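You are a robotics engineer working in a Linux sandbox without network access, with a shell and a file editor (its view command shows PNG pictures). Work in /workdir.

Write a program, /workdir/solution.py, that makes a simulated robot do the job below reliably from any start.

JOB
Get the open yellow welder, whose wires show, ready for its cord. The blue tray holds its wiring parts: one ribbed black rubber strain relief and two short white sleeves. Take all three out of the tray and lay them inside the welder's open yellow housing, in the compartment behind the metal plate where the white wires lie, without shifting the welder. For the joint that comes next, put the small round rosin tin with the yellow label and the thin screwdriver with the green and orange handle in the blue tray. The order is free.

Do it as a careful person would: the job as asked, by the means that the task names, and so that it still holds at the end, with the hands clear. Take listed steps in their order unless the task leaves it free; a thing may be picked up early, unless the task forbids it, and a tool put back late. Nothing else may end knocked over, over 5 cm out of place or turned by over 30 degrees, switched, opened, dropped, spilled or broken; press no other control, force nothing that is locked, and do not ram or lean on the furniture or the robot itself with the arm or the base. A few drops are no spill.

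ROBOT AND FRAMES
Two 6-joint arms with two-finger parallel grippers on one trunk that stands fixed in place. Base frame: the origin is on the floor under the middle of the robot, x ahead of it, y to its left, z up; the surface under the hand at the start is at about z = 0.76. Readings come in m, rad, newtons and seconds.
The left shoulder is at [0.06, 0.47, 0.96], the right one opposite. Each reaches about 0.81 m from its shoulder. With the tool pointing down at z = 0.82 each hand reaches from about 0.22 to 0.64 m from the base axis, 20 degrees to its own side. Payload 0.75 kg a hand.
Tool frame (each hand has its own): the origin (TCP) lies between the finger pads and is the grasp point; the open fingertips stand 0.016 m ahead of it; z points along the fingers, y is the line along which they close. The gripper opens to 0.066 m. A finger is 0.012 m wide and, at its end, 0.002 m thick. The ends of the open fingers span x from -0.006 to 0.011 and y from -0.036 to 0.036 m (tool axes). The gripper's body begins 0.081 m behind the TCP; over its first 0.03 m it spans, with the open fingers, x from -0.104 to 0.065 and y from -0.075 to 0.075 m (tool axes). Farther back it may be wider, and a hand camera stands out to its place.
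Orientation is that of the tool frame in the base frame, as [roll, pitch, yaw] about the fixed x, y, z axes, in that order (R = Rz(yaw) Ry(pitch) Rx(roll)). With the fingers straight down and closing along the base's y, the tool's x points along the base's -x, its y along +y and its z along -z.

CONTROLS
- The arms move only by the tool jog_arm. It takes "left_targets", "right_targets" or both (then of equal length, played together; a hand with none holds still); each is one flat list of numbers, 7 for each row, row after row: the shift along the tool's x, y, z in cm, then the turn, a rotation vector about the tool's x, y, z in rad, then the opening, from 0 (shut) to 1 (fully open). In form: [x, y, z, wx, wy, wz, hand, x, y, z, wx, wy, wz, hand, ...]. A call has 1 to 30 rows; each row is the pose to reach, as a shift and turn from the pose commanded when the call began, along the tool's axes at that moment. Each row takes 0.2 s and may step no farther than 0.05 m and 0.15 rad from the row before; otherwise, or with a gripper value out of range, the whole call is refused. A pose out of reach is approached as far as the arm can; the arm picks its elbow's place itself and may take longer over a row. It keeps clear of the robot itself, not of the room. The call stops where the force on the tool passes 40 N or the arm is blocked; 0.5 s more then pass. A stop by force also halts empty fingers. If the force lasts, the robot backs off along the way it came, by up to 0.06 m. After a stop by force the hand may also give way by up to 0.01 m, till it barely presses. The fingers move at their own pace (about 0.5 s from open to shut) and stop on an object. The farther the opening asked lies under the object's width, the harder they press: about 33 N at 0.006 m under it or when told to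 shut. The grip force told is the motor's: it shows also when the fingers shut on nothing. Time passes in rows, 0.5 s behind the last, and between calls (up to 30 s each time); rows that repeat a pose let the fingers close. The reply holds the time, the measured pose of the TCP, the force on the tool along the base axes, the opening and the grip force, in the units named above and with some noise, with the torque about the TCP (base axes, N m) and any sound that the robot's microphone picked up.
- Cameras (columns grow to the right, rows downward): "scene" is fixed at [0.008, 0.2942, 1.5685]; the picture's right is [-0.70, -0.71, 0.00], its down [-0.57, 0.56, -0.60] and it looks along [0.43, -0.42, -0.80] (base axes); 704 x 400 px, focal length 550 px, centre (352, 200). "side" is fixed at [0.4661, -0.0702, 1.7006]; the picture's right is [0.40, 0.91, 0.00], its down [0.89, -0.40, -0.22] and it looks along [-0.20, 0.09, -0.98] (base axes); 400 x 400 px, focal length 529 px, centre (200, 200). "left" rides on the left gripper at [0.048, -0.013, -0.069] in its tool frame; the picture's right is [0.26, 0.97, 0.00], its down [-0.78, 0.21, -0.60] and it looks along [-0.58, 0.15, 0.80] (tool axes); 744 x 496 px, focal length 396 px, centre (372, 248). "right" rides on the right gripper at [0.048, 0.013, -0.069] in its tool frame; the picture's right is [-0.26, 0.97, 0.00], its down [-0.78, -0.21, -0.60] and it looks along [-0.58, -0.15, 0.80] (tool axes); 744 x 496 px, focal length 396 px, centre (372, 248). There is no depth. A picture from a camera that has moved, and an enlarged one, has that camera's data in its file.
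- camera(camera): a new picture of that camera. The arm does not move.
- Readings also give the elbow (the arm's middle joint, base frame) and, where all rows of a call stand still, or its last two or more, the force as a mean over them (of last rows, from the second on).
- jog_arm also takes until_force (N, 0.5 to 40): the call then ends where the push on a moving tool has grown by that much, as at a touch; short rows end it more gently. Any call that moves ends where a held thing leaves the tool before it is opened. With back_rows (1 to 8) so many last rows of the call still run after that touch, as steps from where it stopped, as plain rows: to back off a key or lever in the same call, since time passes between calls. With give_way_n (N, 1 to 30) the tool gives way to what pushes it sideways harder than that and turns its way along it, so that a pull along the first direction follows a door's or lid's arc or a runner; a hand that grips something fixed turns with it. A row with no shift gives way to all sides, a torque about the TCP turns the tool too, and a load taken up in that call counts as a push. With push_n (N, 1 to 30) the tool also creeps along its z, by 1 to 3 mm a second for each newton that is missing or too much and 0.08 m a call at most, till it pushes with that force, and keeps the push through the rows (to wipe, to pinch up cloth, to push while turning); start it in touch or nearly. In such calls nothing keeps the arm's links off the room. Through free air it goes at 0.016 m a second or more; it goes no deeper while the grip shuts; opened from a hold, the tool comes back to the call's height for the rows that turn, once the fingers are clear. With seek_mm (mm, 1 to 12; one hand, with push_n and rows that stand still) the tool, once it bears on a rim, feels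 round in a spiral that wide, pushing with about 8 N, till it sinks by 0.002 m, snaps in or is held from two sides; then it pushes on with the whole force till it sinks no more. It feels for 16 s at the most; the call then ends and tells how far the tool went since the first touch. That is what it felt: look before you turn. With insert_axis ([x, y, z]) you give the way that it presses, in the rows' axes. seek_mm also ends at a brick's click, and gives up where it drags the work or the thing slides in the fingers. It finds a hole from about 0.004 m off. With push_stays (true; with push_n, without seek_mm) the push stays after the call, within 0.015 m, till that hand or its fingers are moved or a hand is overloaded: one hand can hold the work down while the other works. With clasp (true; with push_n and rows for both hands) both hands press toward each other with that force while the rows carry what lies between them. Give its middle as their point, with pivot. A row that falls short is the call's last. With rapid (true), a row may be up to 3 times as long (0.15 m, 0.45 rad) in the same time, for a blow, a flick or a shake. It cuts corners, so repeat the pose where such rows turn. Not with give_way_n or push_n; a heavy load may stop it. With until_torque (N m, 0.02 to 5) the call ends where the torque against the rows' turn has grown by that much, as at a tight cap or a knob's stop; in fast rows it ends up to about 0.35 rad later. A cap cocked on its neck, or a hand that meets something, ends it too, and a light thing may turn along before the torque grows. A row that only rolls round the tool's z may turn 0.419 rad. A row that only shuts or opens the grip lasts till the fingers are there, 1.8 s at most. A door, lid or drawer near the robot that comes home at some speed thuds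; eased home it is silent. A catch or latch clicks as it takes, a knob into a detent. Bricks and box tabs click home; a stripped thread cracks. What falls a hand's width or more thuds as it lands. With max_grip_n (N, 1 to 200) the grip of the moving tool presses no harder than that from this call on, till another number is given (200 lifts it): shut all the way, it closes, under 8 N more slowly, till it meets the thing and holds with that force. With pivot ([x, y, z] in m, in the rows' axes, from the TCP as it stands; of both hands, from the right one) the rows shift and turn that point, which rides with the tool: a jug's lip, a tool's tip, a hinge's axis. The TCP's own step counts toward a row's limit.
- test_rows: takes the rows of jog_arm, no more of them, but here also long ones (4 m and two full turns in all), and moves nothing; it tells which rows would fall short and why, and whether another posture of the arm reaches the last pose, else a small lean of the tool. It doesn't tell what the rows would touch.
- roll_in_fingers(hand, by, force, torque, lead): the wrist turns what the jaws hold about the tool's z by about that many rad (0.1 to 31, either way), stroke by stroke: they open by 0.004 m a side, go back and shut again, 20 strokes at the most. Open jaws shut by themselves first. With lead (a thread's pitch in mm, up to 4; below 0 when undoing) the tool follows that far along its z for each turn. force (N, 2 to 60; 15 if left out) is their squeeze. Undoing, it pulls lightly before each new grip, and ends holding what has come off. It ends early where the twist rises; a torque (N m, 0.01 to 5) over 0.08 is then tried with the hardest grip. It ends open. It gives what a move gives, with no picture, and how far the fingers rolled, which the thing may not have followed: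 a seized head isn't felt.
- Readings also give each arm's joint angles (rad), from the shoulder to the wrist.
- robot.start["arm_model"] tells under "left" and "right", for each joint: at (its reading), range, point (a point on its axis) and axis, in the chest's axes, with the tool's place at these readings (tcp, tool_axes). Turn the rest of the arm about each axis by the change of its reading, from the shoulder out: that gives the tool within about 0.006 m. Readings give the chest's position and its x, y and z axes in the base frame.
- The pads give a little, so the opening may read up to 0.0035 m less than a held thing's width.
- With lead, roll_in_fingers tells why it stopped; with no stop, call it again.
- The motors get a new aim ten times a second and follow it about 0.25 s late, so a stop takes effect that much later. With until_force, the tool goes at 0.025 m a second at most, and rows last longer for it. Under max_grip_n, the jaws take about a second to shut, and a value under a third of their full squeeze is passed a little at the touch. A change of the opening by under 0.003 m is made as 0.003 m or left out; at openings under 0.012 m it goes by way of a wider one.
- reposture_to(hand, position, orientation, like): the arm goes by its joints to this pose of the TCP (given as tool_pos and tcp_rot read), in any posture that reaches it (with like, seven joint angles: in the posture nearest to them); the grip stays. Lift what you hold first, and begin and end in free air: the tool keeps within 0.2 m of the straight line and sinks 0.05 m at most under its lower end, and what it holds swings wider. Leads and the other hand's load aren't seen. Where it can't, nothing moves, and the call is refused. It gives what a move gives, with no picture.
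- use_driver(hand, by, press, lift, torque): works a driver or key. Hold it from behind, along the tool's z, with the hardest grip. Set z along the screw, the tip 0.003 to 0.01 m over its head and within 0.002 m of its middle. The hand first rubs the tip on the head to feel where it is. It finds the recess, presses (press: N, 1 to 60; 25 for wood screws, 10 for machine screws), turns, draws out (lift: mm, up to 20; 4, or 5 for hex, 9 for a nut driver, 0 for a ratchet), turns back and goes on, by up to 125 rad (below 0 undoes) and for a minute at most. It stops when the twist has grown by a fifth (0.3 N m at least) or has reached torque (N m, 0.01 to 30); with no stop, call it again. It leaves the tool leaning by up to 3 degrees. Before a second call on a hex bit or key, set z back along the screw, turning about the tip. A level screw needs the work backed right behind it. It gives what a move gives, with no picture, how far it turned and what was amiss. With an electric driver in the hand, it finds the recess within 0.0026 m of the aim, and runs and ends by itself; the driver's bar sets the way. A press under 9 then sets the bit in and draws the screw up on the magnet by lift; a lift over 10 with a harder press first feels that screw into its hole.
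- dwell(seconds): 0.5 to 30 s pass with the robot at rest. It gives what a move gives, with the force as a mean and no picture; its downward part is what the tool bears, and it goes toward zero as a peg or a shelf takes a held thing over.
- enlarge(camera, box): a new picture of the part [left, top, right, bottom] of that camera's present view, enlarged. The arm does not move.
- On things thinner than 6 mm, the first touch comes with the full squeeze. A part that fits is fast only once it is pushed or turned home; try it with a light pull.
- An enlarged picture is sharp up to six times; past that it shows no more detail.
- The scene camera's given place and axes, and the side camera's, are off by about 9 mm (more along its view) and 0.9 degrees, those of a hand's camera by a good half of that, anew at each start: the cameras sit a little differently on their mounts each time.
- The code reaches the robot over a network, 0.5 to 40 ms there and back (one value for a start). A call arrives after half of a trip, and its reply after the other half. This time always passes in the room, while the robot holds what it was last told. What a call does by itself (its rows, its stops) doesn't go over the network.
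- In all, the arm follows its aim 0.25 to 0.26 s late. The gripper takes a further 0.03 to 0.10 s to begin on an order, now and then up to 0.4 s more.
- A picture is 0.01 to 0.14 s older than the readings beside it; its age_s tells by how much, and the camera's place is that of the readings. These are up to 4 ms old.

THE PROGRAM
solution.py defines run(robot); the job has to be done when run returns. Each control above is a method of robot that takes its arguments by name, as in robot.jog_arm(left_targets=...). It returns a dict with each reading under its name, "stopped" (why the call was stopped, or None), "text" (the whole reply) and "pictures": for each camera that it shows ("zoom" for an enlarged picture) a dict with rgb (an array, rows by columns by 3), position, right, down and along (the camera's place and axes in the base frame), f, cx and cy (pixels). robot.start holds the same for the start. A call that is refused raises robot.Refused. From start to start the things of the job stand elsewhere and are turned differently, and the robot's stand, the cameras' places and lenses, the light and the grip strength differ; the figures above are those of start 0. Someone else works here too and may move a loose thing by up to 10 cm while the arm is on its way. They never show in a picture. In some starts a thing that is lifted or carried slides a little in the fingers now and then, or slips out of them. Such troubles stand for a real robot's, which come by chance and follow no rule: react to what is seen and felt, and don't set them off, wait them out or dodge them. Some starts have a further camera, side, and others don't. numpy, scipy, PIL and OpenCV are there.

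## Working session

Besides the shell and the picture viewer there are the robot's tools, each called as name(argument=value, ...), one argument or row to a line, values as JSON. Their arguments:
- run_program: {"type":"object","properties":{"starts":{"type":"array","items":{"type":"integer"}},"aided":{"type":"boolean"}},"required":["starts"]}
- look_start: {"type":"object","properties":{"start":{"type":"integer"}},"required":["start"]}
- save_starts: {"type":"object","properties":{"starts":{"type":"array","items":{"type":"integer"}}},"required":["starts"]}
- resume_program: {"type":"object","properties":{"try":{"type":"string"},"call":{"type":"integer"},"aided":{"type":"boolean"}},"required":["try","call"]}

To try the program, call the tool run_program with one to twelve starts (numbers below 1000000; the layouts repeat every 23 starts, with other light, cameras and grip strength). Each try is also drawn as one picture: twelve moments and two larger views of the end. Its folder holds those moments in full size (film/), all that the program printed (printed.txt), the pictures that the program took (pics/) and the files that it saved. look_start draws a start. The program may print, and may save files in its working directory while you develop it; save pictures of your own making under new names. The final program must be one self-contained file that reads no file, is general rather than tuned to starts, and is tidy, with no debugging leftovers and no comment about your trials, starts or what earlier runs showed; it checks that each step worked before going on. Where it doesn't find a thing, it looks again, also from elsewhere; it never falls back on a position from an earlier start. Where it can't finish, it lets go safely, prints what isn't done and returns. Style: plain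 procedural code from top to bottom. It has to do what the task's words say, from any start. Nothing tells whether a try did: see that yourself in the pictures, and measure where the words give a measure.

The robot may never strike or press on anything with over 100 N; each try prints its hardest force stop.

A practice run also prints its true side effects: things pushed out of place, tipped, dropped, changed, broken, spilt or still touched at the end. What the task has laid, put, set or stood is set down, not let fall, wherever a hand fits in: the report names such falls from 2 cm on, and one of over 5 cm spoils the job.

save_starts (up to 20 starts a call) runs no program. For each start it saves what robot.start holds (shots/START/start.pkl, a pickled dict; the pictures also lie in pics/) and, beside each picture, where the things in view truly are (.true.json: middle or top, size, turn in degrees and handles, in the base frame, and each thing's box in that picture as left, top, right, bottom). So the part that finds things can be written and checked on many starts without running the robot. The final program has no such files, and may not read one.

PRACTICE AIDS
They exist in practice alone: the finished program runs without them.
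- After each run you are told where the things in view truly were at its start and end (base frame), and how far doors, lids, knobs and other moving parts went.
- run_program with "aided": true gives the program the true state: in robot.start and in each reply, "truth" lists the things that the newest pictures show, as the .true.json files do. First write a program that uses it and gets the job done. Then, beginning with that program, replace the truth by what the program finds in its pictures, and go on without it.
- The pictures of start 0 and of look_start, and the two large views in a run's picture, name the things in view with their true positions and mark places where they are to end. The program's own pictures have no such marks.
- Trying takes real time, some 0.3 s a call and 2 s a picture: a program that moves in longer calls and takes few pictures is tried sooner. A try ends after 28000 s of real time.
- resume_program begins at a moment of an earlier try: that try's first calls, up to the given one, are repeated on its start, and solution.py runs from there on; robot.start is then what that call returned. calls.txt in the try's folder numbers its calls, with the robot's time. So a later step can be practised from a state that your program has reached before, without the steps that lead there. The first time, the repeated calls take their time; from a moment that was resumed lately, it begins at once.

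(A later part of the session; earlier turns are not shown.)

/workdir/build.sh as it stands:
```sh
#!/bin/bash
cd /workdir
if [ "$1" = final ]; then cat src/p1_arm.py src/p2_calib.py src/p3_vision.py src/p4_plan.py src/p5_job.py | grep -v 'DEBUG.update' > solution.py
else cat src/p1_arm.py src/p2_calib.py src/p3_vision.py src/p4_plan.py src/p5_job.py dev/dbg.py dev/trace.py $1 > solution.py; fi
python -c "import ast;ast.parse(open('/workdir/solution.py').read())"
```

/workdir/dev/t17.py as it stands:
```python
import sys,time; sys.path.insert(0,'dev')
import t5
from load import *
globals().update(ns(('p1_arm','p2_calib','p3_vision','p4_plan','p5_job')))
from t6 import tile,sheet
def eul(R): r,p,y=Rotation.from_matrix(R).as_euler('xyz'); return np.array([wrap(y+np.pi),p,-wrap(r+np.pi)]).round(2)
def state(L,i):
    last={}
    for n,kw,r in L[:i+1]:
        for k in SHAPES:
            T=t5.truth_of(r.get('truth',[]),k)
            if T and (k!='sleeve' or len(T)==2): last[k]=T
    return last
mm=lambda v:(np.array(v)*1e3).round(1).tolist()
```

View /workdir/runs/032_start35/film.png

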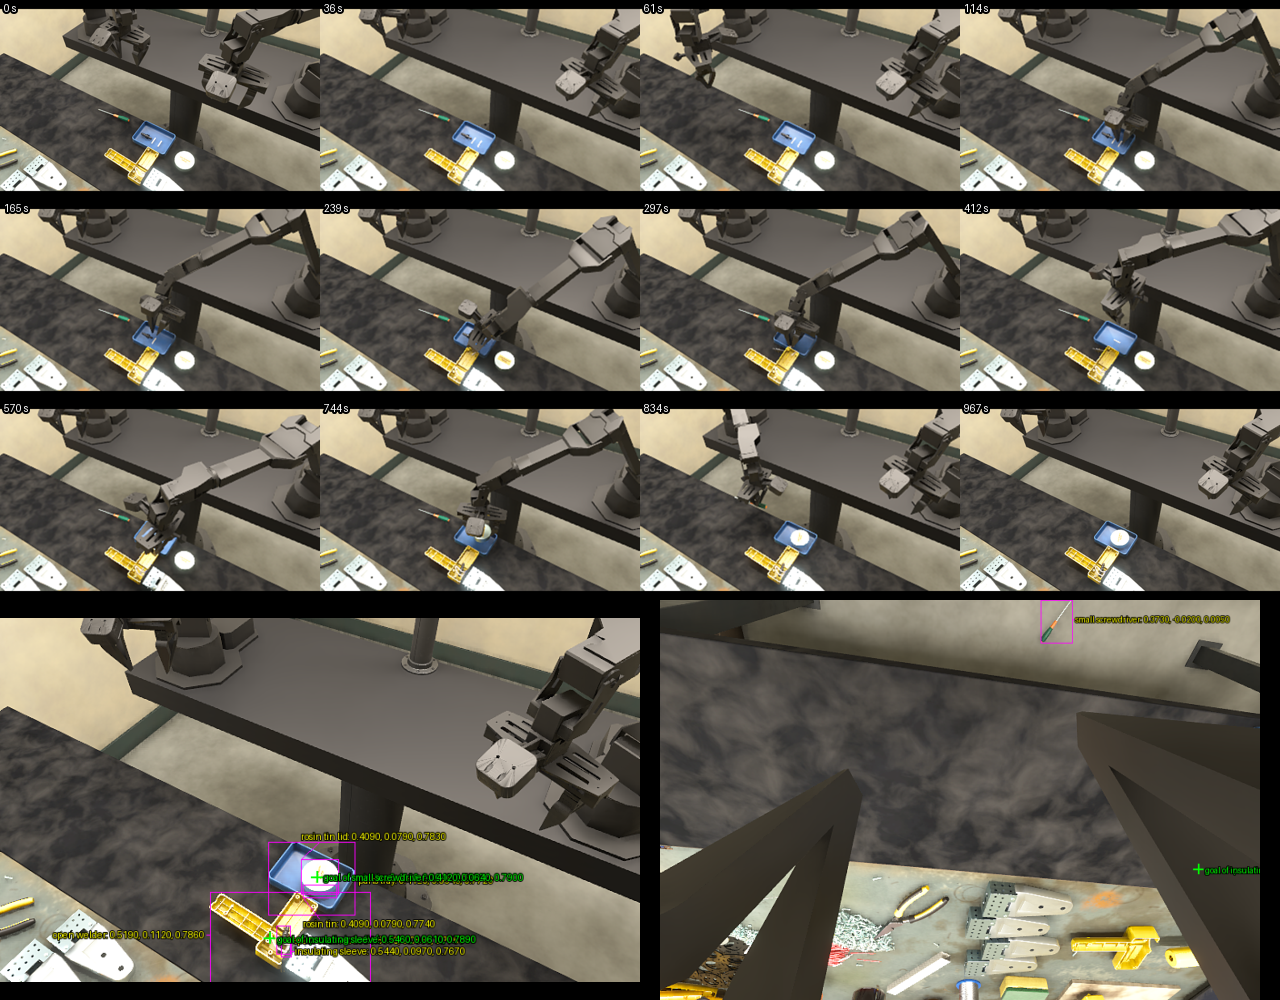

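```bash
cd /workdir && tail -25 runs/032_start35/trace.txt | cut -c1-220; echo; cat dev/story.py; cat dev/t19.py
```

```text
[441] track True tray m0.82 e[3.5, -1.0, 0.0] -0
[446] track True screwd m0.76 e[4.0, 1.0, 1.0] 1
[450] track True tray m0.82 e[3.8, -0.5, 0.0] 0
[450] plan_tray cost 31.0 at [11.0, -30.0, 30.6]
[450] plan_tray cost 25.5 at [11.0, -30.0, 30.6]
[454] hover True [0.4, -0.2, 7.0] R[1.67, 0.0, -0.0] dR[-0.3, 0.4, -0.3] gap 0.0281
[455]   hover fit screwd m0.61 e[3.5, 3.5, 1.0] -0 moved [-0.5, 2.5, 0.0] seen 0.83
[462] lower [0.8, 0.5, -0.2] gap 0.0281
[466] pick_up screwdriver across 25 centre [34.6, 0.0, -2.5] gap 0.0127 grip 19.7
[466] plan_tray cost 25.4 at [11.0, 24.0, 30.5]
!! call 469 ['heard: thud, thud, thud']
   DROP screwdriver 0.74 470
[474] hover True [-0.8, -0.8, 1.8] R[-1.27, 0.0, 0.4] dR[0.6, -0.4, -0.1] gap 0.0008
[477] set_down LOST
[481] track False screwd m0.76 e[31.0, -115.0, 762.0] 121
[485] track False screwd m0.76 e[31.0, -115.0, 762.0] 121
[489] track False screwd m0.76 e[31.0, -115.0, 762.0] 121
[494] track False screwd m0.76 e[31.0, -115.0, 762.0] 121
[498] track False screwd m0.76 e[31.0, -115.0, 762.0] 121
[503] track False screwd m0.76 e[31.0, -115.0, 762.0] 121
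[507] track False screwd m0.76 e[31.0, -115.0, 762.0] 121
[512] track False screwd m0.76 e[31.0, -115.0, 762.0] 121
[516] track False screwd m0.76 e[31.0, -115.0, 762.0] 121
[520] track True tin m0.93 e[4.1, -0.8, -0.2] -0
Not in place: screwdriver.

"""compact story of a run: actions with true places (welder / tray frame)"""
exec(open('dev/t17.py').read())
import re
run=sys.argv[1]; lo=int(sys.argv[2]) if len(sys.argv)>2 else 0; hi=int(sys.argv[3]) if len(sys.argv)>3 else 9999
L,D=log(run); c=0
def places(c,kinds):
    T=state(L,c); o=[]
    for k in kinds:
        for t in T.get(k,[]):
            f='tray' if in_tray({'tray':T['tray'][0]},t['p'],-0.01) or k not in PARTS else 'welder'
            o.append(f"{k[:3]}:{f[0]}{np.round(to_local(T[f][0],t['p'])*1e3).astype(int).tolist()}{np.degrees(wrap(t['yaw']-T[f][0]['yaw'],SHAPES[k]['period'] or 7)):.0f}".replace(' ',''))
    return ' '.join(o)
for l in open(f'runs/{run}/trace.txt'):
    l=l.strip(); m=re.match(r'\[(\d+)\]',l)
    if m: c=int(m.group(1))
    if not lo<=c<=hi: continue
    if 'parts_in_housing' in l: print(l[:150].replace('parts_in_','').replace(', ',','),'\n      TRUE',places(c,PARTS))
    elif re.search(r'parts_in_tray (s)|parts_on_table s|pick_up|push|set_down|DROP|CORNER|moved \[.*\]$|!!|plan_|False|Done|Not',l) and 'hover fit' not in l: print(l[:150].replace('parts_in_','').replace(', ',','))
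    elif re.search('track True (tin|screwd)',l): print(l.replace(', ',','),places(c,['tin' if 'tin' in l else 'screwdriver']))
exec(open('dev/t17.py').read())
run=sys.argv[1]; lo,hi=int(sys.argv[2]),int(sys.argv[3]); kind=sys.argv[4] if len(sys.argv)>4 else 'tray'
L,D=log(run); W=D['world'][kind]; tiles=[]
for i,v in D['snaps']:
    if lo<=i<=hi:
        c=project(v,to_world(W,[-0.03 if kind=='welder' else 0,0,0.01])); 
        if not(30<c[0]<710 and 20<c[1]<470): continue
        size=420; h=140; Z=size/2/h
        M=np.array([[Z,0,size/2-Z*c[0]],[0,Z,size/2-Z*c[1]]]); t=cv2.warpAffine(v['rgb'],M,(size,size),flags=cv2.INTER_CUBIC)
        cv2.putText(t,str(i),(4,16),0,0.5,(255,0,0),1); tiles.append(t)
print(len(tiles)); sheet(tiles[:9],3)
```

```bash
cd /workdir && python dev/story.py 032_start32 195 345 | cut -c1-200; echo ------; python dev/story.py 032_start33 178 345 | cut -c1-200
```

```text
[202] set_down LOST
[210] tray strain m0.76 e[7.5,-5.2,0.3] 179
[210] housing sleeve m0.65 e[7.5,-5.7,-1.1] -4 IN | sleeve m0.57 e[7.2,-6.4,-3.8] 4 
      TRUE sle:w[-73,-1,21]-84 sle:w[-11,3,11]-5 str:t[32,23,11]32
[225] pick_up strain relief across 12 centre [-14.8,-0.0,8.0] gap 0.0072 grip 25.5
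[225] plan_compartment cost 2.9 at [-9.0,2.0,22.8]
[238] set_down [-9.9,4.3,16.7]
[247] housing sleeve m0.67 e[7.1,-5.8,-0.4] -3 IN | sleeve m0.57 e[7.5,-6.1,-3.8] 7 | strain m0.67 e[8.3,-5.3,0.3] -175 IN 
      TRUE sle:w[-73,-1,21]-84 sle:w[-6,14,9]-24 str:w[-11,-1,17]-7
## call 261 open welder moved [2.0,0.0,2.0]
## call 265 open welder moved [6.0,0.0,3.0]
## call 266 open welder moved [8.0,-1.0,3.0]
[269] push sleeve cost 23 way [68.3,-0.4,0.0] done
[277] housing sleeve m0.68 e[7.3,-4.9,-0.9] -1 | sleeve m0.67 e[6.8,-5.7,-0.3] -5 IN | strain m0.71 e[7.3,-6.1,-1.2] -4 IN 
      TRUE sle:w[-44,13,15]-15 sle:w[-5,14,9]-23 str:w[-10,-3,17]-6
[296] push sleeve cost 14 way [39.7,5.7,0.0] done
[305] housing sleeve m0.72 e[3.8,-4.2,3.2] -5 IN | strain m0.67 e[9.5,-4.8,0.5] -178 IN 
      TRUE sle:w[-8,17,9]-8 sle:w[-2,11,7]-16 str:w[-11,-4,17]-6
[313] housing sleeve m0.79 e[3.8,-4.1,2.1] -10 IN | strain m0.72 e[9.5,-5.3,-1.4] -180 IN 
      TRUE sle:w[-8,17,9]-8 sle:w[-2,11,7]-16 str:w[-11,-4,17]-6
[321] housing sleeve m0.69 e[5.9,-4.8,2.6] -6 IN | strain m0.71 e[9.0,-5.3,-1.1] 179 IN 
      TRUE sle:w[-8,17,9]-8 sle:w[-2,11,7]-16 str:w[-11,-4,17]-6
------
[185] set_down LOST
[193] housing sleeve m0.63 e[-0.1,5.8,1.1] 1 IN | strain m0.78 e[2.0,6.8,-0.8] -177 
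      TRUE sle:w[-93,-22,2]-77 sle:w[-12,5,11]8 str:w[-51,12,21]6
[193] parts_on_table sleeve m0.85 e[-0.2,5.3,0.5] -0
[209] pick_up sleeve ends 11 centre [3.3,0.0,-0.7] gap 0.024 grip 24.2
[209] plan_tray cost 0.0 at [0.0,0.0,8.1]
[224] set_down [-169.8,-8.8,6.3]
[232] tray sleeve m0.86 e[0.4,5.1,0.3] -1
[232] housing sleeve m0.66 e[0.4,6.3,1.4] 1 IN | strain m0.78 e[2.0,6.5,-1.5] -178 
      TRUE sle:t[1,0,6]47 sle:w[-12,5,11]8 str:w[-51,12,21]6
[246] pick_up sleeve across 3 centre [-1.7,-0.0,-0.2] gap 0.0029 grip 33.3
[246] plan_compartment cost 7.2 at [-15.0,4.0,24.9]
[259] set_down [-14.0,4.1,11.7]
[267] housing sleeve m0.65 e[-0.9,-5.6,1.6] 5 IN | sleeve m0.57 e[-1.6,7.1,-1.1] -3 IN | strain m0.76 e[1.3,6.7,-0.2] -177 
      TRUE sle:w[-10,17,10]2 sle:w[-12,5,11]8 str:w[-51,12,21]6
[282] pick_up strain relief across 14 FAILED
[291] housing sleeve m0.59 e[0.1,-5.4,1.4] 10 IN | strain m0.71 e[1.3,6.4,-0.7] -177 
      TRUE sle:w[-10,17,10]2 sle:w[-12,5,11]8 str:w[-51,12,21]7
## call 307 open welder moved [5.0,1.0,2.0]
## call 308 open welder moved [6.0,0.0,2.0]
## call 309 open welder moved [4.0,-1.0,2.0]
[312] push strain relief cost 16 way [45.2,1.3,0.0] done
[321] housing strain m0.73 e[3.2,5.8,-4.4] 176 IN 
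      TRUE sle:w[-9,19,9]-2 sle:w[-11,6,11]9 str:w[-25,11,21]-2
## call 336 open welder moved [2.0,0.0,0.0]
## call 339 open welder moved [-1.0,2.0,-1.0]
[340] push strain relief cost 11 way [16.5,2.1,0.0] done
```

```bash
cd /workdir && python dev/story.py 032_start34 165 300 | cut -c1-200; echo -----; for f in runs/*/trace.txt; do if grep -q "left the tool" $f && ! grep -q DROP $f; then echo "== $f"; grep -B2 -A2 "left the tool" $f | cut -c1-130; fi; done | head -90
```

```text
[172] set_down LOST
[181] housing sleeve m0.53 e[0.8,0.0,-1.1] 4 IN | strain m0.79 e[1.0,0.4,0.2] 178 
      TRUE sle:w[-15,1,13]-7 sle:w[-71,10,23]63 str:w[-53,-14,26]-7
[187] pick_up strain relief across 15 FAILED
[196] housing sleeve m0.70 e[0.3,0.0,0.1] -1 IN | strain m0.81 e[1.0,0.4,0.7] 179 
      TRUE sle:w[-15,1,13]-7 sle:w[-71,10,23]63 str:w[-53,-14,26]-7
[211] pick_up strain relief across 15 centre [-9.2,0.0,14.6] gap 0.0069 grip 28.6
[211] plan_compartment cost 2.8 at [-6.0,4.0,21.9]
[222] set_down [-6.0,2.8,16.9]
[230] housing sleeve m0.62 e[0.4,-0.1,0.2] -2 IN | strain m0.79 e[2.0,0.6,-0.9] -180 IN 
      TRUE sle:w[-12,-2,12]-11 sle:w[-70,10,23]59 str:w[-8,9,16]4
[238] housing sleeve m0.67 e[-0.6,0.0,2.0] 1 IN | strain m0.77 e[2.0,0.7,-0.5] -177 IN 
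      TRUE sle:w[-12,-2,12]-11 sle:w[-70,10,23]59 str:w[-8,9,16]4
[246] housing sleeve m0.58 e[-0.2,0.2,1.2] 3 IN | sleeve m0.56 e[-0.1,1.9,-7.2] 5 | strain m0.71 e[0.8,0.4,1.3] -178 IN 
      TRUE sle:w[-12,-2,12]-11 sle:w[-70,10,23]59 str:w[-8,9,16]4
[253] push sleeve cost 30 way [66.8,0.7,0.0] done
[262] housing sleeve m0.60 e[0.5,-0.3,-0.5] -2 IN | strain m0.81 e[1.8,0.4,-0.9] -180 IN 
      TRUE sle:w[-12,-2,12]-11 sle:w[-70,10,23]59 str:w[-8,9,16]4
[270] housing sleeve m0.67 e[-0.2,-0.1,0.6] 1 IN | strain m0.77 e[1.8,0.4,-0.6] -178 IN 
      TRUE sle:w[-12,-2,12]-11 sle:w[-70,10,23]59 str:w[-8,9,16]4
[278] housing sleeve m0.60 e[-0.4,0.1,1.0] -1 IN | sleeve m0.56 e[0.0,2.1,-7.2] 7 | strain m0.76 e[2.0,1.2,-1.6] -177 IN 
      TRUE sle:w[-12,-2,12]-11 sle:w[-70,10,23]59 str:w[-8,9,16]4
## call 289 open welder moved [-5.0,2.0,-3.0]
## call 289 parts tray moved [-3.0,1.0,0.0]
## call 290 open welder moved [8.0,-1.0,3.0]
## call 291 open welder moved [6.0,1.0,1.0]
[298] push sleeve cost 28 way [66.6,0.7,0.0] done
-----
== runs/031_start112/trace.txt
[170]   hover fit tin m0.68 e[-2.3, -0.5, 0.0] -0 moved [-0.5, -0.3, 0.0] seen 1.0
[175] lower [0.0, -0.9, -0.5] gap 0.066
!! call 180 ['stopped in row 7 (left hand): the held thing left the tool; the commanded pose is now the measured one']
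[186] pick_up tin sides 1 FAILED
[190] track True tin m0.84 e[-1.2, 0.0, 0.0] 0
== runs/031_start114/trace.txt
[201] pick_up strain relief across 10 centre [-14.7, -0.0, 7.5] gap 0.007 grip 27.4
[201] plan_compartment cost 6.0 at [-9.0, 2.0, 23.2]
!! call 203 ['stopped in row 1 (left hand): the held thing left the tool; the commanded pose is now the measured one']
[206] hover True [0.0, 0.5, 4.9] R[0.15, 0.2, -0.12] dR[-0.5, 0.0, 0.2] gap 0.0
[210] set_down LOST
```

```bash
cd /workdir && ./build.sh final && wc -l solution.py && awk 'length>120' solution.py | wc -l && grep -nE 'DEBUG|truth|open\(|pickle|LOG|imwrite|start [0-9]' solution.py; python -m pyflakes solution.py 2>&1 | head; cp solution.py solution_v7_final.py; rm -rf src_v7; cp -r src src_v7
```

```text
1520 solution.py
0
python3.13: No module named pyflakes
```

run_program(
  starts=[120,121,122,123,124,125,126,127,128,129,130,131],
)

```text
start 120: the program ran to its end; ended at 443 s after 247 calls; force stops 0; side effects: none; picture: runs/033_start120/film.png
truly, at the start (base frame, m): spare strain relief middle [0.42, 0.03, 0.772], turned -90.0 degrees; open welder middle [0.523, 0.113, 0.786], turned -90.0 degrees; insulating sleeve middle [0.42, 0.06, 0.766], turned 0.0 degrees; insulating sleeve middle [0.42, 0.085, 0.766], turned 0.0 degrees; rosin tin middle [0.44, 0.19, 0.77], turned -90.0 degrees; parts tray middle [0.415, 0.059, 0.772], turned -90.0 degrees; small screwdriver middle [0.513, -0.18, 0.766], turned 131.0 degrees; rosin tin lid middle [0.44, 0.19, 0.779], turned -90.0 degrees; short screw middle [0.685, 0.16, 0.762], turned 20.0 degrees; housing cover middle [0.748, 0.194, 0.808], turned -86.0 degrees; heater plate middle [0.697, -0.159, 0.771], turned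 -92.0 degrees
truly, at the end (base frame, m): spare strain relief middle [0.541, 0.089, 0.779], turned 13.0 degrees; open welder middle [0.523, 0.113, 0.786], turned -90.0 degrees; rosin tin middle [0.406, 0.077, 0.774], turned -75.0 degrees; parts tray middle [0.412, 0.058, 0.772], turned -89.0 degrees; small screwdriver middle [0.441, 0.073, 0.78], turned 88.0 degrees; rosin tin lid middle [0.406, 0.077, 0.783], turned -75.0 degrees
truly, parts that move: pliers handle turns from 0 (shut) to 28 (open) degrees: 0 at the start, 0 to 0 on the way, 0 at the end
Done.

start 121: the program ran to its end; ended at 452 s after 255 calls; force stops 1, the hardest at 40 N; side effects: none; picture: runs/033_start121/film.png
truly, at the start (base frame, m): spare strain relief middle [0.32, 0.03, 0.772], turned -90.0 degrees; open welder middle [0.422, 0.114, 0.786], turned -90.0 degrees; insulating sleeve middle [0.32, 0.06, 0.766], turned 0.0 degrees; insulating sleeve middle [0.32, 0.085, 0.766], turned 0.0 degrees; rosin tin middle [0.34, 0.19, 0.77], turned -90.0 degrees; parts tray middle [0.315, 0.059, 0.772], turned -90.0 degrees; small screwdriver middle [0.438, -0.175, 0.766], turned 27.0 degrees; rosin tin lid middle [0.34, 0.19, 0.779], turned -90.0 degrees; heater plate middle [0.597, -0.159, 0.771], turned -92.0 degrees; short screw middle [0.585, 0.16, 0.762], turned 20.0 degrees; housing cover middle [0.648, 0.194, 0.808], turned -86.0 degrees; heater plate middle [0.666, -0.176, 0.771], turned -90.0 degrees; closed welder middle [0.644, 0.268, 0.786], turned -86.0 degrees; short screw middle [0.61, 0.44, 0.762], turned 160.0 degrees; housing cover middle [0.717, 0.028, 0.773], turned -82.0 degrees
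truly, at the end (base frame, m): spare strain relief middle [0.442, 0.089, 0.78], turned 0.0 degrees; open welder middle [0.423, 0.113, 0.786], turned -90.0 degrees; rosin tin middle [0.308, 0.07, 0.774], turned -72.0 degrees; parts tray middle [0.318, 0.053, 0.772], turned -86.0 degrees; small screwdriver middle [0.344, 0.067, 0.78], turned 88.0 degrees; rosin tin lid middle [0.308, 0.07, 0.783], turned -72.0 degrees; short screw middle [0.61, 0.44, 0.762], turned 160.0 degrees; long-nose pliers middle [0.664, -0.366, 0.766], turned -35.0 degrees; housing cover middle [0.648, 0.194, 0.808], turned -86.0 degrees; heater plate middle [0.597, -0.159, 0.771], turned -92.0 degrees; closed welder middle [0.644, 0.268, 0.786], turned -86.0 degrees; pliers handle middle [0.66, -0.33, 0.766], turned to 0.0 degrees (shut 0.0, open 28.0)
truly, parts that move: pliers handle turns from 0 (shut) to 28 (open) degrees: 0 at the start, 0 to 0 on the way, 0 at the end
Done.

start 122: the program ran to its end; ended at 629 s after 351 calls; force stops 0; side effects: none; picture: runs/033_start122/film.png
truly, at the start (base frame, m): spare strain relief middle [0.393, 0.106, 0.772], turned 90.0 degrees; open welder middle [0.523, 0.113, 0.786], turned -90.0 degrees; insulating sleeve middle [0.393, 0.076, 0.766], turned -180.0 degrees; insulating sleeve middle [0.393, 0.051, 0.766], turned -180.0 degrees; rosin tin middle [0.44, 0.19, 0.77], turned -90.0 degrees; parts tray middle [0.398, 0.077, 0.772], turned 90.0 degrees; small screwdriver middle [0.429, -0.329, 0.766], turned -157.0 degrees; rosin tin lid middle [0.44, 0.19, 0.779], turned -90.0 degrees
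truly, at the end (base frame, m): spare strain relief middle [0.543, 0.099, 0.775], turned 1.0 degrees; open welder middle [0.523, 0.113, 0.786], turned -90.0 degrees; insulating sleeve middle [0.537, 0.089, 0.772], turned -177.0 degrees; insulating sleeve middle [0.536, 0.084, 0.772], turned 3.0 degrees; rosin tin middle [0.398, 0.108, 0.774], turned 147.0 degrees; parts tray middle [0.403, 0.09, 0.772], turned 87.0 degrees; small screwdriver middle [0.433, 0.102, 0.78], turned 79.0 degrees; rosin tin lid middle [0.398, 0.108, 0.783], turned 147.0 degrees
truly, parts that move: pliers handle turns from 0 (shut) to 28 (open) degrees: 0 at the start, 0 to 0 on the way, 0 at the end
Done.

start 123: the program ran to its end; ended at 458 s after 253 calls; force stops 0; side effects: none; picture: runs/033_start123/film.png
truly, at the start (base frame, m): spare strain relief middle [0.32, 0.03, 0.772], turned -90.0 degrees; open welder middle [0.422, 0.114, 0.786], turned -90.0 degrees; insulating sleeve middle [0.32, 0.06, 0.766], turned 0.0 degrees; insulating sleeve middle [0.32, 0.085, 0.766], turned 0.0 degrees; rosin tin middle [0.34, 0.19, 0.77], turned -90.0 degrees; parts tray middle [0.315, 0.059, 0.772], turned -90.0 degrees; small screwdriver middle [0.379, -0.173, 0.766], turned -101.0 degrees; rosin tin lid middle [0.34, 0.19, 0.779], turned -90.0 degrees; housing cover middle [0.648, 0.194, 0.808], turned -86.0 degrees; closed welder middle [0.644, 0.268, 0.786], turned -86.0 degrees; short screw middle [0.61, 0.44, 0.762], turned 160.0 degrees
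truly, at the end (base frame, m): spare strain relief middle [0.439, 0.09, 0.777], turned -2.0 degrees; open welder middle [0.422, 0.114, 0.786], turned -90.0 degrees; insulating sleeve middle [0.442, 0.099, 0.77], turned 151.0 degrees; insulating sleeve middle [0.447, 0.1, 0.767], turned -18.0 degrees; rosin tin middle [0.31, 0.076, 0.774], turned -79.0 degrees; parts tray middle [0.315, 0.059, 0.772], turned -90.0 degrees; small screwdriver middle [0.348, 0.075, 0.78], turned 81.0 degrees; rosin tin lid middle [0.31, 0.076, 0.783], turned -79.0 degrees; short screw middle [0.61, 0.44, 0.762], turned 160.0 degrees; heater plate middle [0.597, -0.159, 0.771], turned -92.0 degrees; long-nose pliers middle [0.664, -0.366, 0.766], turned -35.0 degrees; housing cover middle [0.648, 0.194, 0.808], turned -86.0 degrees; closed welder middle [0.644, 0.268, 0.786], turned -86.0 degrees; pliers handle middle [0.66, -0.33, 0.766], turned to 0.0 degrees (shut 0.0, open 28.0)
truly, parts that move: pliers handle turns from 0 (shut) to 28 (open) degrees: 0 at the start, 0 to 0 on the way, 0 at the end
Done.

start 124: the program ran to its end; ended at 467 s after 256 calls; force stops 0; side effects: none; picture: runs/033_start124/film.png
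truly, at the start (base frame, m): spare strain relief middle [0.32, 0.03, 0.772], turned -90.0 degrees; open welder middle [0.423, 0.113, 0.786], turned -90.0 degrees; insulating sleeve middle [0.32, 0.06, 0.766], turned 0.0 degrees; insulating sleeve middle [0.32, 0.085, 0.766], turned 0.0 degrees; rosin tin middle [0.34, 0.19, 0.77], turned -90.0 degrees; parts tray middle [0.315, 0.059, 0.772], turned -90.0 degrees; small screwdriver middle [0.451, -0.158, 0.766], turned 50.0 degrees; rosin tin lid middle [0.34, 0.19, 0.779], turned -90.0 degrees; heater plate middle [0.597, -0.159, 0.771], turned -92.0 degrees; short screw middle [0.585, 0.16, 0.762], turned 20.0 degrees; heater plate middle [0.666, -0.177, 0.771], turned -91.0 degrees; housing cover middle [0.648, 0.194, 0.808], turned -86.0 degrees; closed welder middle [0.644, 0.268, 0.786], turned -86.0 degrees; housing cover middle [0.717, 0.028, 0.773], turned -82.0 degrees
truly, at the end (base frame, m): spare strain relief middle [0.437, 0.093, 0.777], turned -3.0 degrees; open welder middle [0.423, 0.113, 0.786], turned -90.0 degrees; rosin tin middle [0.308, 0.08, 0.774], turned -81.0 degrees; parts tray middle [0.315, 0.063, 0.772], turned -90.0 degrees; small screwdriver middle [0.345, 0.079, 0.781], turned 85.0 degrees; rosin tin lid middle [0.308, 0.08, 0.783], turned -81.0 degrees; heater plate middle [0.597, -0.159, 0.771], turned -92.0 degrees; short screw middle [0.61, 0.44, 0.762], turned 160.0 degrees; long-nose pliers middle [0.664, -0.367, 0.766], turned -35.0 degrees; housing cover middle [0.648, 0.194, 0.808], turned -86.0 degrees; pliers handle middle [0.66, -0.33, 0.766], turned to 0.0 degrees (shut 0.0, open 28.0); closed welder middle [0.644, 0.268, 0.786], turned -86.0 degrees
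truly, parts that move: pliers handle turns from 0 (shut) to 28 (open) degrees: 0 at the start, 0 to 0 on the way, 0 at the end
Done.

start 125: the program ran to its end; ended at 470 s after 254 calls; force stops 0; side effects: none; picture: runs/033_start125/film.png
truly, at the start (base frame, m): spare strain relief middle [0.37, 0.03, 0.772], turned -90.0 degrees; open welder middle [0.506, 0.101, 0.786], turned -90.0 degrees; insulating sleeve middle [0.37, 0.06, 0.766], turned 0.0 degrees; insulating sleeve middle [0.37, 0.085, 0.766], turned 0.0 degrees; rosin tin middle [0.39, 0.19, 0.77], turned -90.0 degrees; parts tray middle [0.365, 0.059, 0.772], turned -90.0 degrees; small screwdriver middle [0.389, -0.202, 0.766], turned -11.0 degrees; rosin tin lid middle [0.39, 0.19, 0.779], turned -90.0 degrees; heater plate middle [0.647, -0.159, 0.771], turned -92.0 degrees
truly, at the end (base frame, m): spare strain relief middle [0.525, 0.079, 0.78], turned 10.0 degrees; open welder middle [0.506, 0.101, 0.786], turned -90.0 degrees; rosin tin middle [0.361, 0.074, 0.774], turned -78.0 degrees; parts tray middle [0.365, 0.057, 0.772], turned -90.0 degrees; small screwdriver middle [0.396, 0.07, 0.78], turned 83.0 degrees; rosin tin lid middle [0.361, 0.074, 0.783], turned -78.0 degrees; short screw middle [0.66, 0.44, 0.762], turned 160.0 degrees; housing cover middle [0.698, 0.194, 0.808], turned -86.0 degrees; heater plate middle [0.647, -0.159, 0.771], turned -92.0 degrees
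truly, parts that move: pliers handle turns from 0 (shut) to 28 (open) degrees: 0 at the start, 0 to 0 on the way, 0 at the end
Done.

start 126: the program ran to its end; ended at 466 s after 253 calls; force stops 0; side effects: none; picture: runs/033_start126/film.png
truly, at the start (base frame, m): spare strain relief middle [0.37, -0.02, 0.772], turned -90.0 degrees; open welder middle [0.473, 0.063, 0.786], turned -90.0 degrees; insulating sleeve middle [0.37, 0.01, 0.766], turned 0.0 degrees; insulating sleeve middle [0.37, 0.035, 0.766], turned 0.0 degrees; rosin tin middle [0.39, 0.14, 0.77], turned -90.0 degrees; parts tray middle [0.365, 0.009, 0.772], turned -90.0 degrees; small screwdriver middle [0.386, -0.188, 0.766], turned -74.0 degrees; rosin tin lid middle [0.39, 0.14, 0.779], turned -90.0 degrees; short screw middle [0.635, 0.11, 0.762], turned 20.0 degrees; housing cover middle [0.698, 0.144, 0.808], turned -86.0 degrees
truly, at the end (base frame, m): spare strain relief middle [0.492, 0.041, 0.779], turned 8.0 degrees; open welder middle [0.473, 0.063, 0.786], turned -90.0 degrees; rosin tin middle [0.358, 0.036, 0.774], turned -74.0 degrees; parts tray middle [0.365, 0.02, 0.772], turned -88.0 degrees; small screwdriver middle [0.396, 0.037, 0.78], turned 83.0 degrees; rosin tin lid middle [0.358, 0.036, 0.783], turned -74.0 degrees; heater plate middle [0.647, -0.209, 0.771], turned -92.0 degrees; short screw middle [0.66, 0.39, 0.762], turned 160.0 degrees
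truly, parts that move: pliers handle turns from 0 (shut) to 28 (open) degrees: 0 at the start, 0 to 0 on the way, 0 at the end
Done.

start 127: the program ran to its end; ended at 469 s after 252 calls; force stops 0; side effects: none; picture: runs/033_start127/film.png
truly, at the start (base frame, m): spare strain relief middle [0.42, 0.03, 0.772], turned -90.0 degrees; open welder middle [0.522, 0.114, 0.786], turned -90.0 degrees; insulating sleeve middle [0.42, 0.06, 0.766], turned 0.0 degrees; insulating sleeve middle [0.42, 0.085, 0.766], turned 0.0 degrees; rosin tin middle [0.44, 0.19, 0.77], turned -90.0 degrees; parts tray middle [0.415, 0.059, 0.772], turned -90.0 degrees; small screwdriver middle [0.4, -0.135, 0.766], turned -85.0 degrees; rosin tin lid middle [0.44, 0.19, 0.779], turned -90.0 degrees; housing cover middle [0.748, 0.194, 0.808], turned -86.0 degrees; short screw middle [0.71, 0.44, 0.762], turned 160.0 degrees; closed welder middle [0.744, 0.268, 0.786], turned -86.0 degrees; heater plate middle [0.697, -0.159, 0.771], turned -92.0 degrees
truly, at the end (base frame, m): spare strain relief middle [0.54, 0.088, 0.777], turned 10.0 degrees; open welder middle [0.522, 0.114, 0.786], turned -90.0 degrees; insulating sleeve middle [0.547, 0.085, 0.768], turned 177.0 degrees; insulating sleeve middle [0.544, 0.099, 0.769], turned -8.0 degrees; rosin tin middle [0.41, 0.077, 0.774], turned 69.0 degrees; parts tray middle [0.416, 0.061, 0.772], turned -90.0 degrees; small screwdriver middle [0.447, 0.072, 0.78], turned 81.0 degrees; rosin tin lid middle [0.41, 0.077, 0.783], turned 69.0 degrees
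truly, parts that move: pliers handle turns from 0 (shut) to 28 (open) degrees: 0 at the start, 0 to 0 on the way, 0 at the end
Done.

start 128: the program ran to its end; ended at 459 s after 255 calls; force stops 0; side effects: none; picture: runs/033_start128/film.png
truly, at the start (base frame, m): spare strain relief middle [0.37, -0.02, 0.772], turned -90.0 degrees; open welder middle [0.473, 0.063, 0.786], turned -90.0 degrees; insulating sleeve middle [0.37, 0.01, 0.766], turned 0.0 degrees; insulating sleeve middle [0.37, 0.035, 0.766], turned 0.0 degrees; rosin tin middle [0.39, 0.14, 0.77], turned -90.0 degrees; parts tray middle [0.365, 0.009, 0.772], turned -90.0 degrees; small screwdriver middle [0.391, -0.183, 0.766], turned -149.0 degrees; rosin tin lid middle [0.39, 0.14, 0.779], turned -90.0 degrees; heater plate middle [0.647, -0.209, 0.771], turned -92.0 degrees; short screw middle [0.635, 0.11, 0.762], turned 20.0 degrees
truly, at the end (base frame, m): spare strain relief middle [0.49, 0.035, 0.777], turned 5.0 degrees; open welder middle [0.473, 0.063, 0.786], turned -90.0 degrees; rosin tin middle [0.36, 0.027, 0.774], turned -78.0 degrees; parts tray middle [0.365, 0.012, 0.772], turned -90.0 degrees; small screwdriver middle [0.397, 0.027, 0.78], turned 80.0 degrees; rosin tin lid middle [0.36, 0.027, 0.783], turned -78.0 degrees; heater plate middle [0.647, -0.209, 0.771], turned -92.0 degrees; short screw middle [0.66, 0.39, 0.762], turned 160.0 degrees
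Done.

start 129: the program ran to its end; ended at 502 s after 282 calls; force stops 0; side effects: none; picture: runs/033_start129/film.png
truly, at the start (base frame, m): spare strain relief middle [0.37, -0.02, 0.772], turned -90.0 degrees; open welder middle [0.512, 0.077, 0.786], turned -90.0 degrees; insulating sleeve middle [0.37, 0.01, 0.766], turned 0.0 degrees; insulating sleeve middle [0.37, 0.035, 0.766], turned 0.0 degrees; rosin tin middle [0.39, 0.14, 0.77], turned -90.0 degrees; parts tray middle [0.365, 0.009, 0.772], turned -90.0 degrees; small screwdriver middle [0.522, -0.285, 0.766], turned -65.0 degrees; rosin tin lid middle [0.39, 0.14, 0.779], turned -90.0 degrees; heater plate middle [0.647, -0.209, 0.771], turned -92.0 degrees; short screw middle [0.635, 0.11, 0.762], turned 20.0 degrees
truly, at the end (base frame, m): spare strain relief middle [0.541, 0.049, 0.777], turned 17.0 degrees; open welder middle [0.52, 0.074, 0.786], turned -86.0 degrees; rosin tin middle [0.361, 0.026, 0.774], turned -80.0 degrees; parts tray middle [0.367, 0.008, 0.772], turned -89.0 degrees; small screwdriver middle [0.396, 0.019, 0.78], turned 82.0 degrees; rosin tin lid middle [0.361, 0.026, 0.783], turned -80.0 degrees; heater plate middle [0.647, -0.209, 0.771], turned -92.0 degrees; short screw middle [0.66, 0.39, 0.762], turned 160.0 degrees
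truly, parts that move: pliers handle turns from 0 (shut) to 28 (open) degrees: 0 at the start, 0 to 0 on the way, 0 at the end
Done.

start 130: the program ran to its end; ended at 475 s after 257 calls; force stops 0; side effects: none; picture: runs/033_start130/film.png
truly, at the start (base frame, m): spare strain relief middle [0.32, 0.03, 0.772], turned -90.0 degrees; open welder middle [0.422, 0.114, 0.786], turned -90.0 degrees; insulating sleeve middle [0.32, 0.06, 0.766], turned 0.0 degrees; insulating sleeve middle [0.32, 0.085, 0.766], turned 0.0 degrees; rosin tin middle [0.34, 0.19, 0.77], turned -90.0 degrees; parts tray middle [0.315, 0.059, 0.772], turned -90.0 degrees; small screwdriver middle [0.472, -0.284, 0.766], turned -91.0 degrees; rosin tin lid middle [0.34, 0.19, 0.779], turned -90.0 degrees; heater plate middle [0.597, -0.159, 0.771], turned -92.0 degrees; short screw middle [0.585, 0.16, 0.762], turned 20.0 degrees; heater plate middle [0.666, -0.176, 0.771], turned -90.0 degrees; housing cover middle [0.648, 0.194, 0.808], turned -86.0 degrees
truly, at the end (base frame, m): spare strain relief middle [0.439, 0.097, 0.775], turned -7.0 degrees; open welder middle [0.422, 0.114, 0.786], turned -90.0 degrees; insulating sleeve middle [0.444, 0.104, 0.769], turned 178.0 degrees; insulating sleeve middle [0.439, 0.085, 0.772], turned -14.0 degrees; rosin tin middle [0.318, 0.107, 0.777], turned -112.0 degrees; parts tray middle [0.314, 0.076, 0.772], turned -90.0 degrees; small screwdriver middle [0.288, 0.089, 0.78], turned 106.0 degrees; rosin tin lid middle [0.318, 0.106, 0.786], turned -112.0 degrees; short screw middle [0.61, 0.44, 0.762], turned 160.0 degrees; heater plate middle [0.597, -0.159, 0.771], turned -92.0 degrees; long-nose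 pliers middle [0.664, -0.366, 0.766], turned -35.0 degrees; housing cover middle [0.648, 0.194, 0.808], turned -86.0 degrees; closed welder middle [0.644, 0.268, 0.786], turned -86.0 degrees; pliers handle middle [0.66, -0.33, 0.766], turned to 0.0 degrees (shut 0.0, open 28.0)
truly, parts that move: pliers handle turns from 0 (shut) to 28 (open) degrees: 0 at the start, 0 to 0 on the way, 0 at the end
Done.

start 131: the program ran to its end; ended at 461 s after 253 calls; force stops 0; side effects: none; picture: runs/033_start131/film.png
truly, at the start (base frame, m): spare strain relief middle [0.37, -0.02, 0.772], turned -90.0 degrees; open welder middle [0.473, 0.063, 0.786], turned -90.0 degrees; insulating sleeve middle [0.37, 0.01, 0.766], turned 0.0 degrees; insulating sleeve middle [0.37, 0.035, 0.766], turned 0.0 degrees; rosin tin middle [0.39, 0.14, 0.77], turned -90.0 degrees; parts tray middle [0.365, 0.009, 0.772], turned -90.0 degrees; small screwdriver middle [0.508, -0.209, 0.766], turned -88.0 degrees; rosin tin lid middle [0.39, 0.14, 0.779], turned -90.0 degrees; heater plate middle [0.647, -0.209, 0.771], turned -92.0 degrees
truly, at the end (base frame, m): spare strain relief middle [0.486, 0.037, 0.777], turned 7.0 degrees; open welder middle [0.473, 0.063, 0.786], turned -90.0 degrees; rosin tin middle [0.359, 0.027, 0.774], turned -78.0 degrees; parts tray middle [0.365, 0.009, 0.772], turned -90.0 degrees; small screwdriver middle [0.396, 0.021, 0.78], turned 80.0 degrees; rosin tin lid middle [0.359, 0.027, 0.783], turned -78.0 degrees; heater plate middle [0.647, -0.209, 0.771], turned -92.0 degrees; short screw middle [0.66, 0.39, 0.762], turned 160.0 degrees
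truly, parts that move: pliers handle turns from 0 (shut) to 28 (open) degrees: 0 at the start, 0 to 0 on the way, 0 at the end
Done.
```

```bash
cd /workdir && cmp solution.py solution_v7_final.py && cat dev/end.py && python dev/end.py 033_start120:0.523:0.113 033_start121:0.423:0.113 033_start124:0.423:0.113 033_start125:0.506:0.101 && cp view/a.png view/e1.png && python dev/end.py 033_start126:0.473:0.063 033_start128:0.473:0.063 033_start129:0.520:0.074 033_start131:0.473:0.063 && cp view/a.png view/e2.png; ls runs/033_start121; grep -n -i "stop" runs/033_start121/calls.txt | cut -c1-250 | head
```

```text
"""crops of the compartment from the last good pictures of a run: python dev/end.py RUN:wx:wy ...   (true welder middle)"""
import sys,glob,json,cv2,numpy as np
rows=[]
for a in sys.argv[1:]:
    run,wx,wy=a.split(':'); c=np.array([float(wx)+0.027-0.008,float(wy)-0.0275+0.005,0.775]); found=[]
    for f in sorted(glob.glob(f'runs/{run}/pics/*_left.json'))[::-1]:
        j=json.load(open(f)); d=c-j['position']; z=d@j['along']; u=j['cx']+j['f']*(d@j['right'])/z; v=j['cy']+j['f']*(d@j['down'])/z
        if z>0 and 130<u<610 and 40<v<250 and np.linalg.norm(d)<0.29 and np.hypot(*d[:2])<0.12: found.append((f,u,v,z))
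    tiles=[]
    for f,u,v,z in found[:4]:
        im=cv2.imread(f[:-4]+'png'); Z=320/(0.105*396/z)
        t=cv2.warpAffine(im,np.array([[Z,0,160-Z*u],[0,Z,130-Z*v]]),(320,260),flags=cv2.INTER_CUBIC); cv2.putText(t,run[9:]+' #'+f.split('/')[-1][:3],(4,16),0,0.5,(0,0,255),1); tiles.append(t)
    rows.append(np.hstack(tiles+[np.zeros((260,320,3),np.uint8)]*(4-len(tiles))))
cv2.imwrite('view/a.png',np.vstack(rows))
calls.txt
film
film.png
pics
printed.txt
solution.py
```

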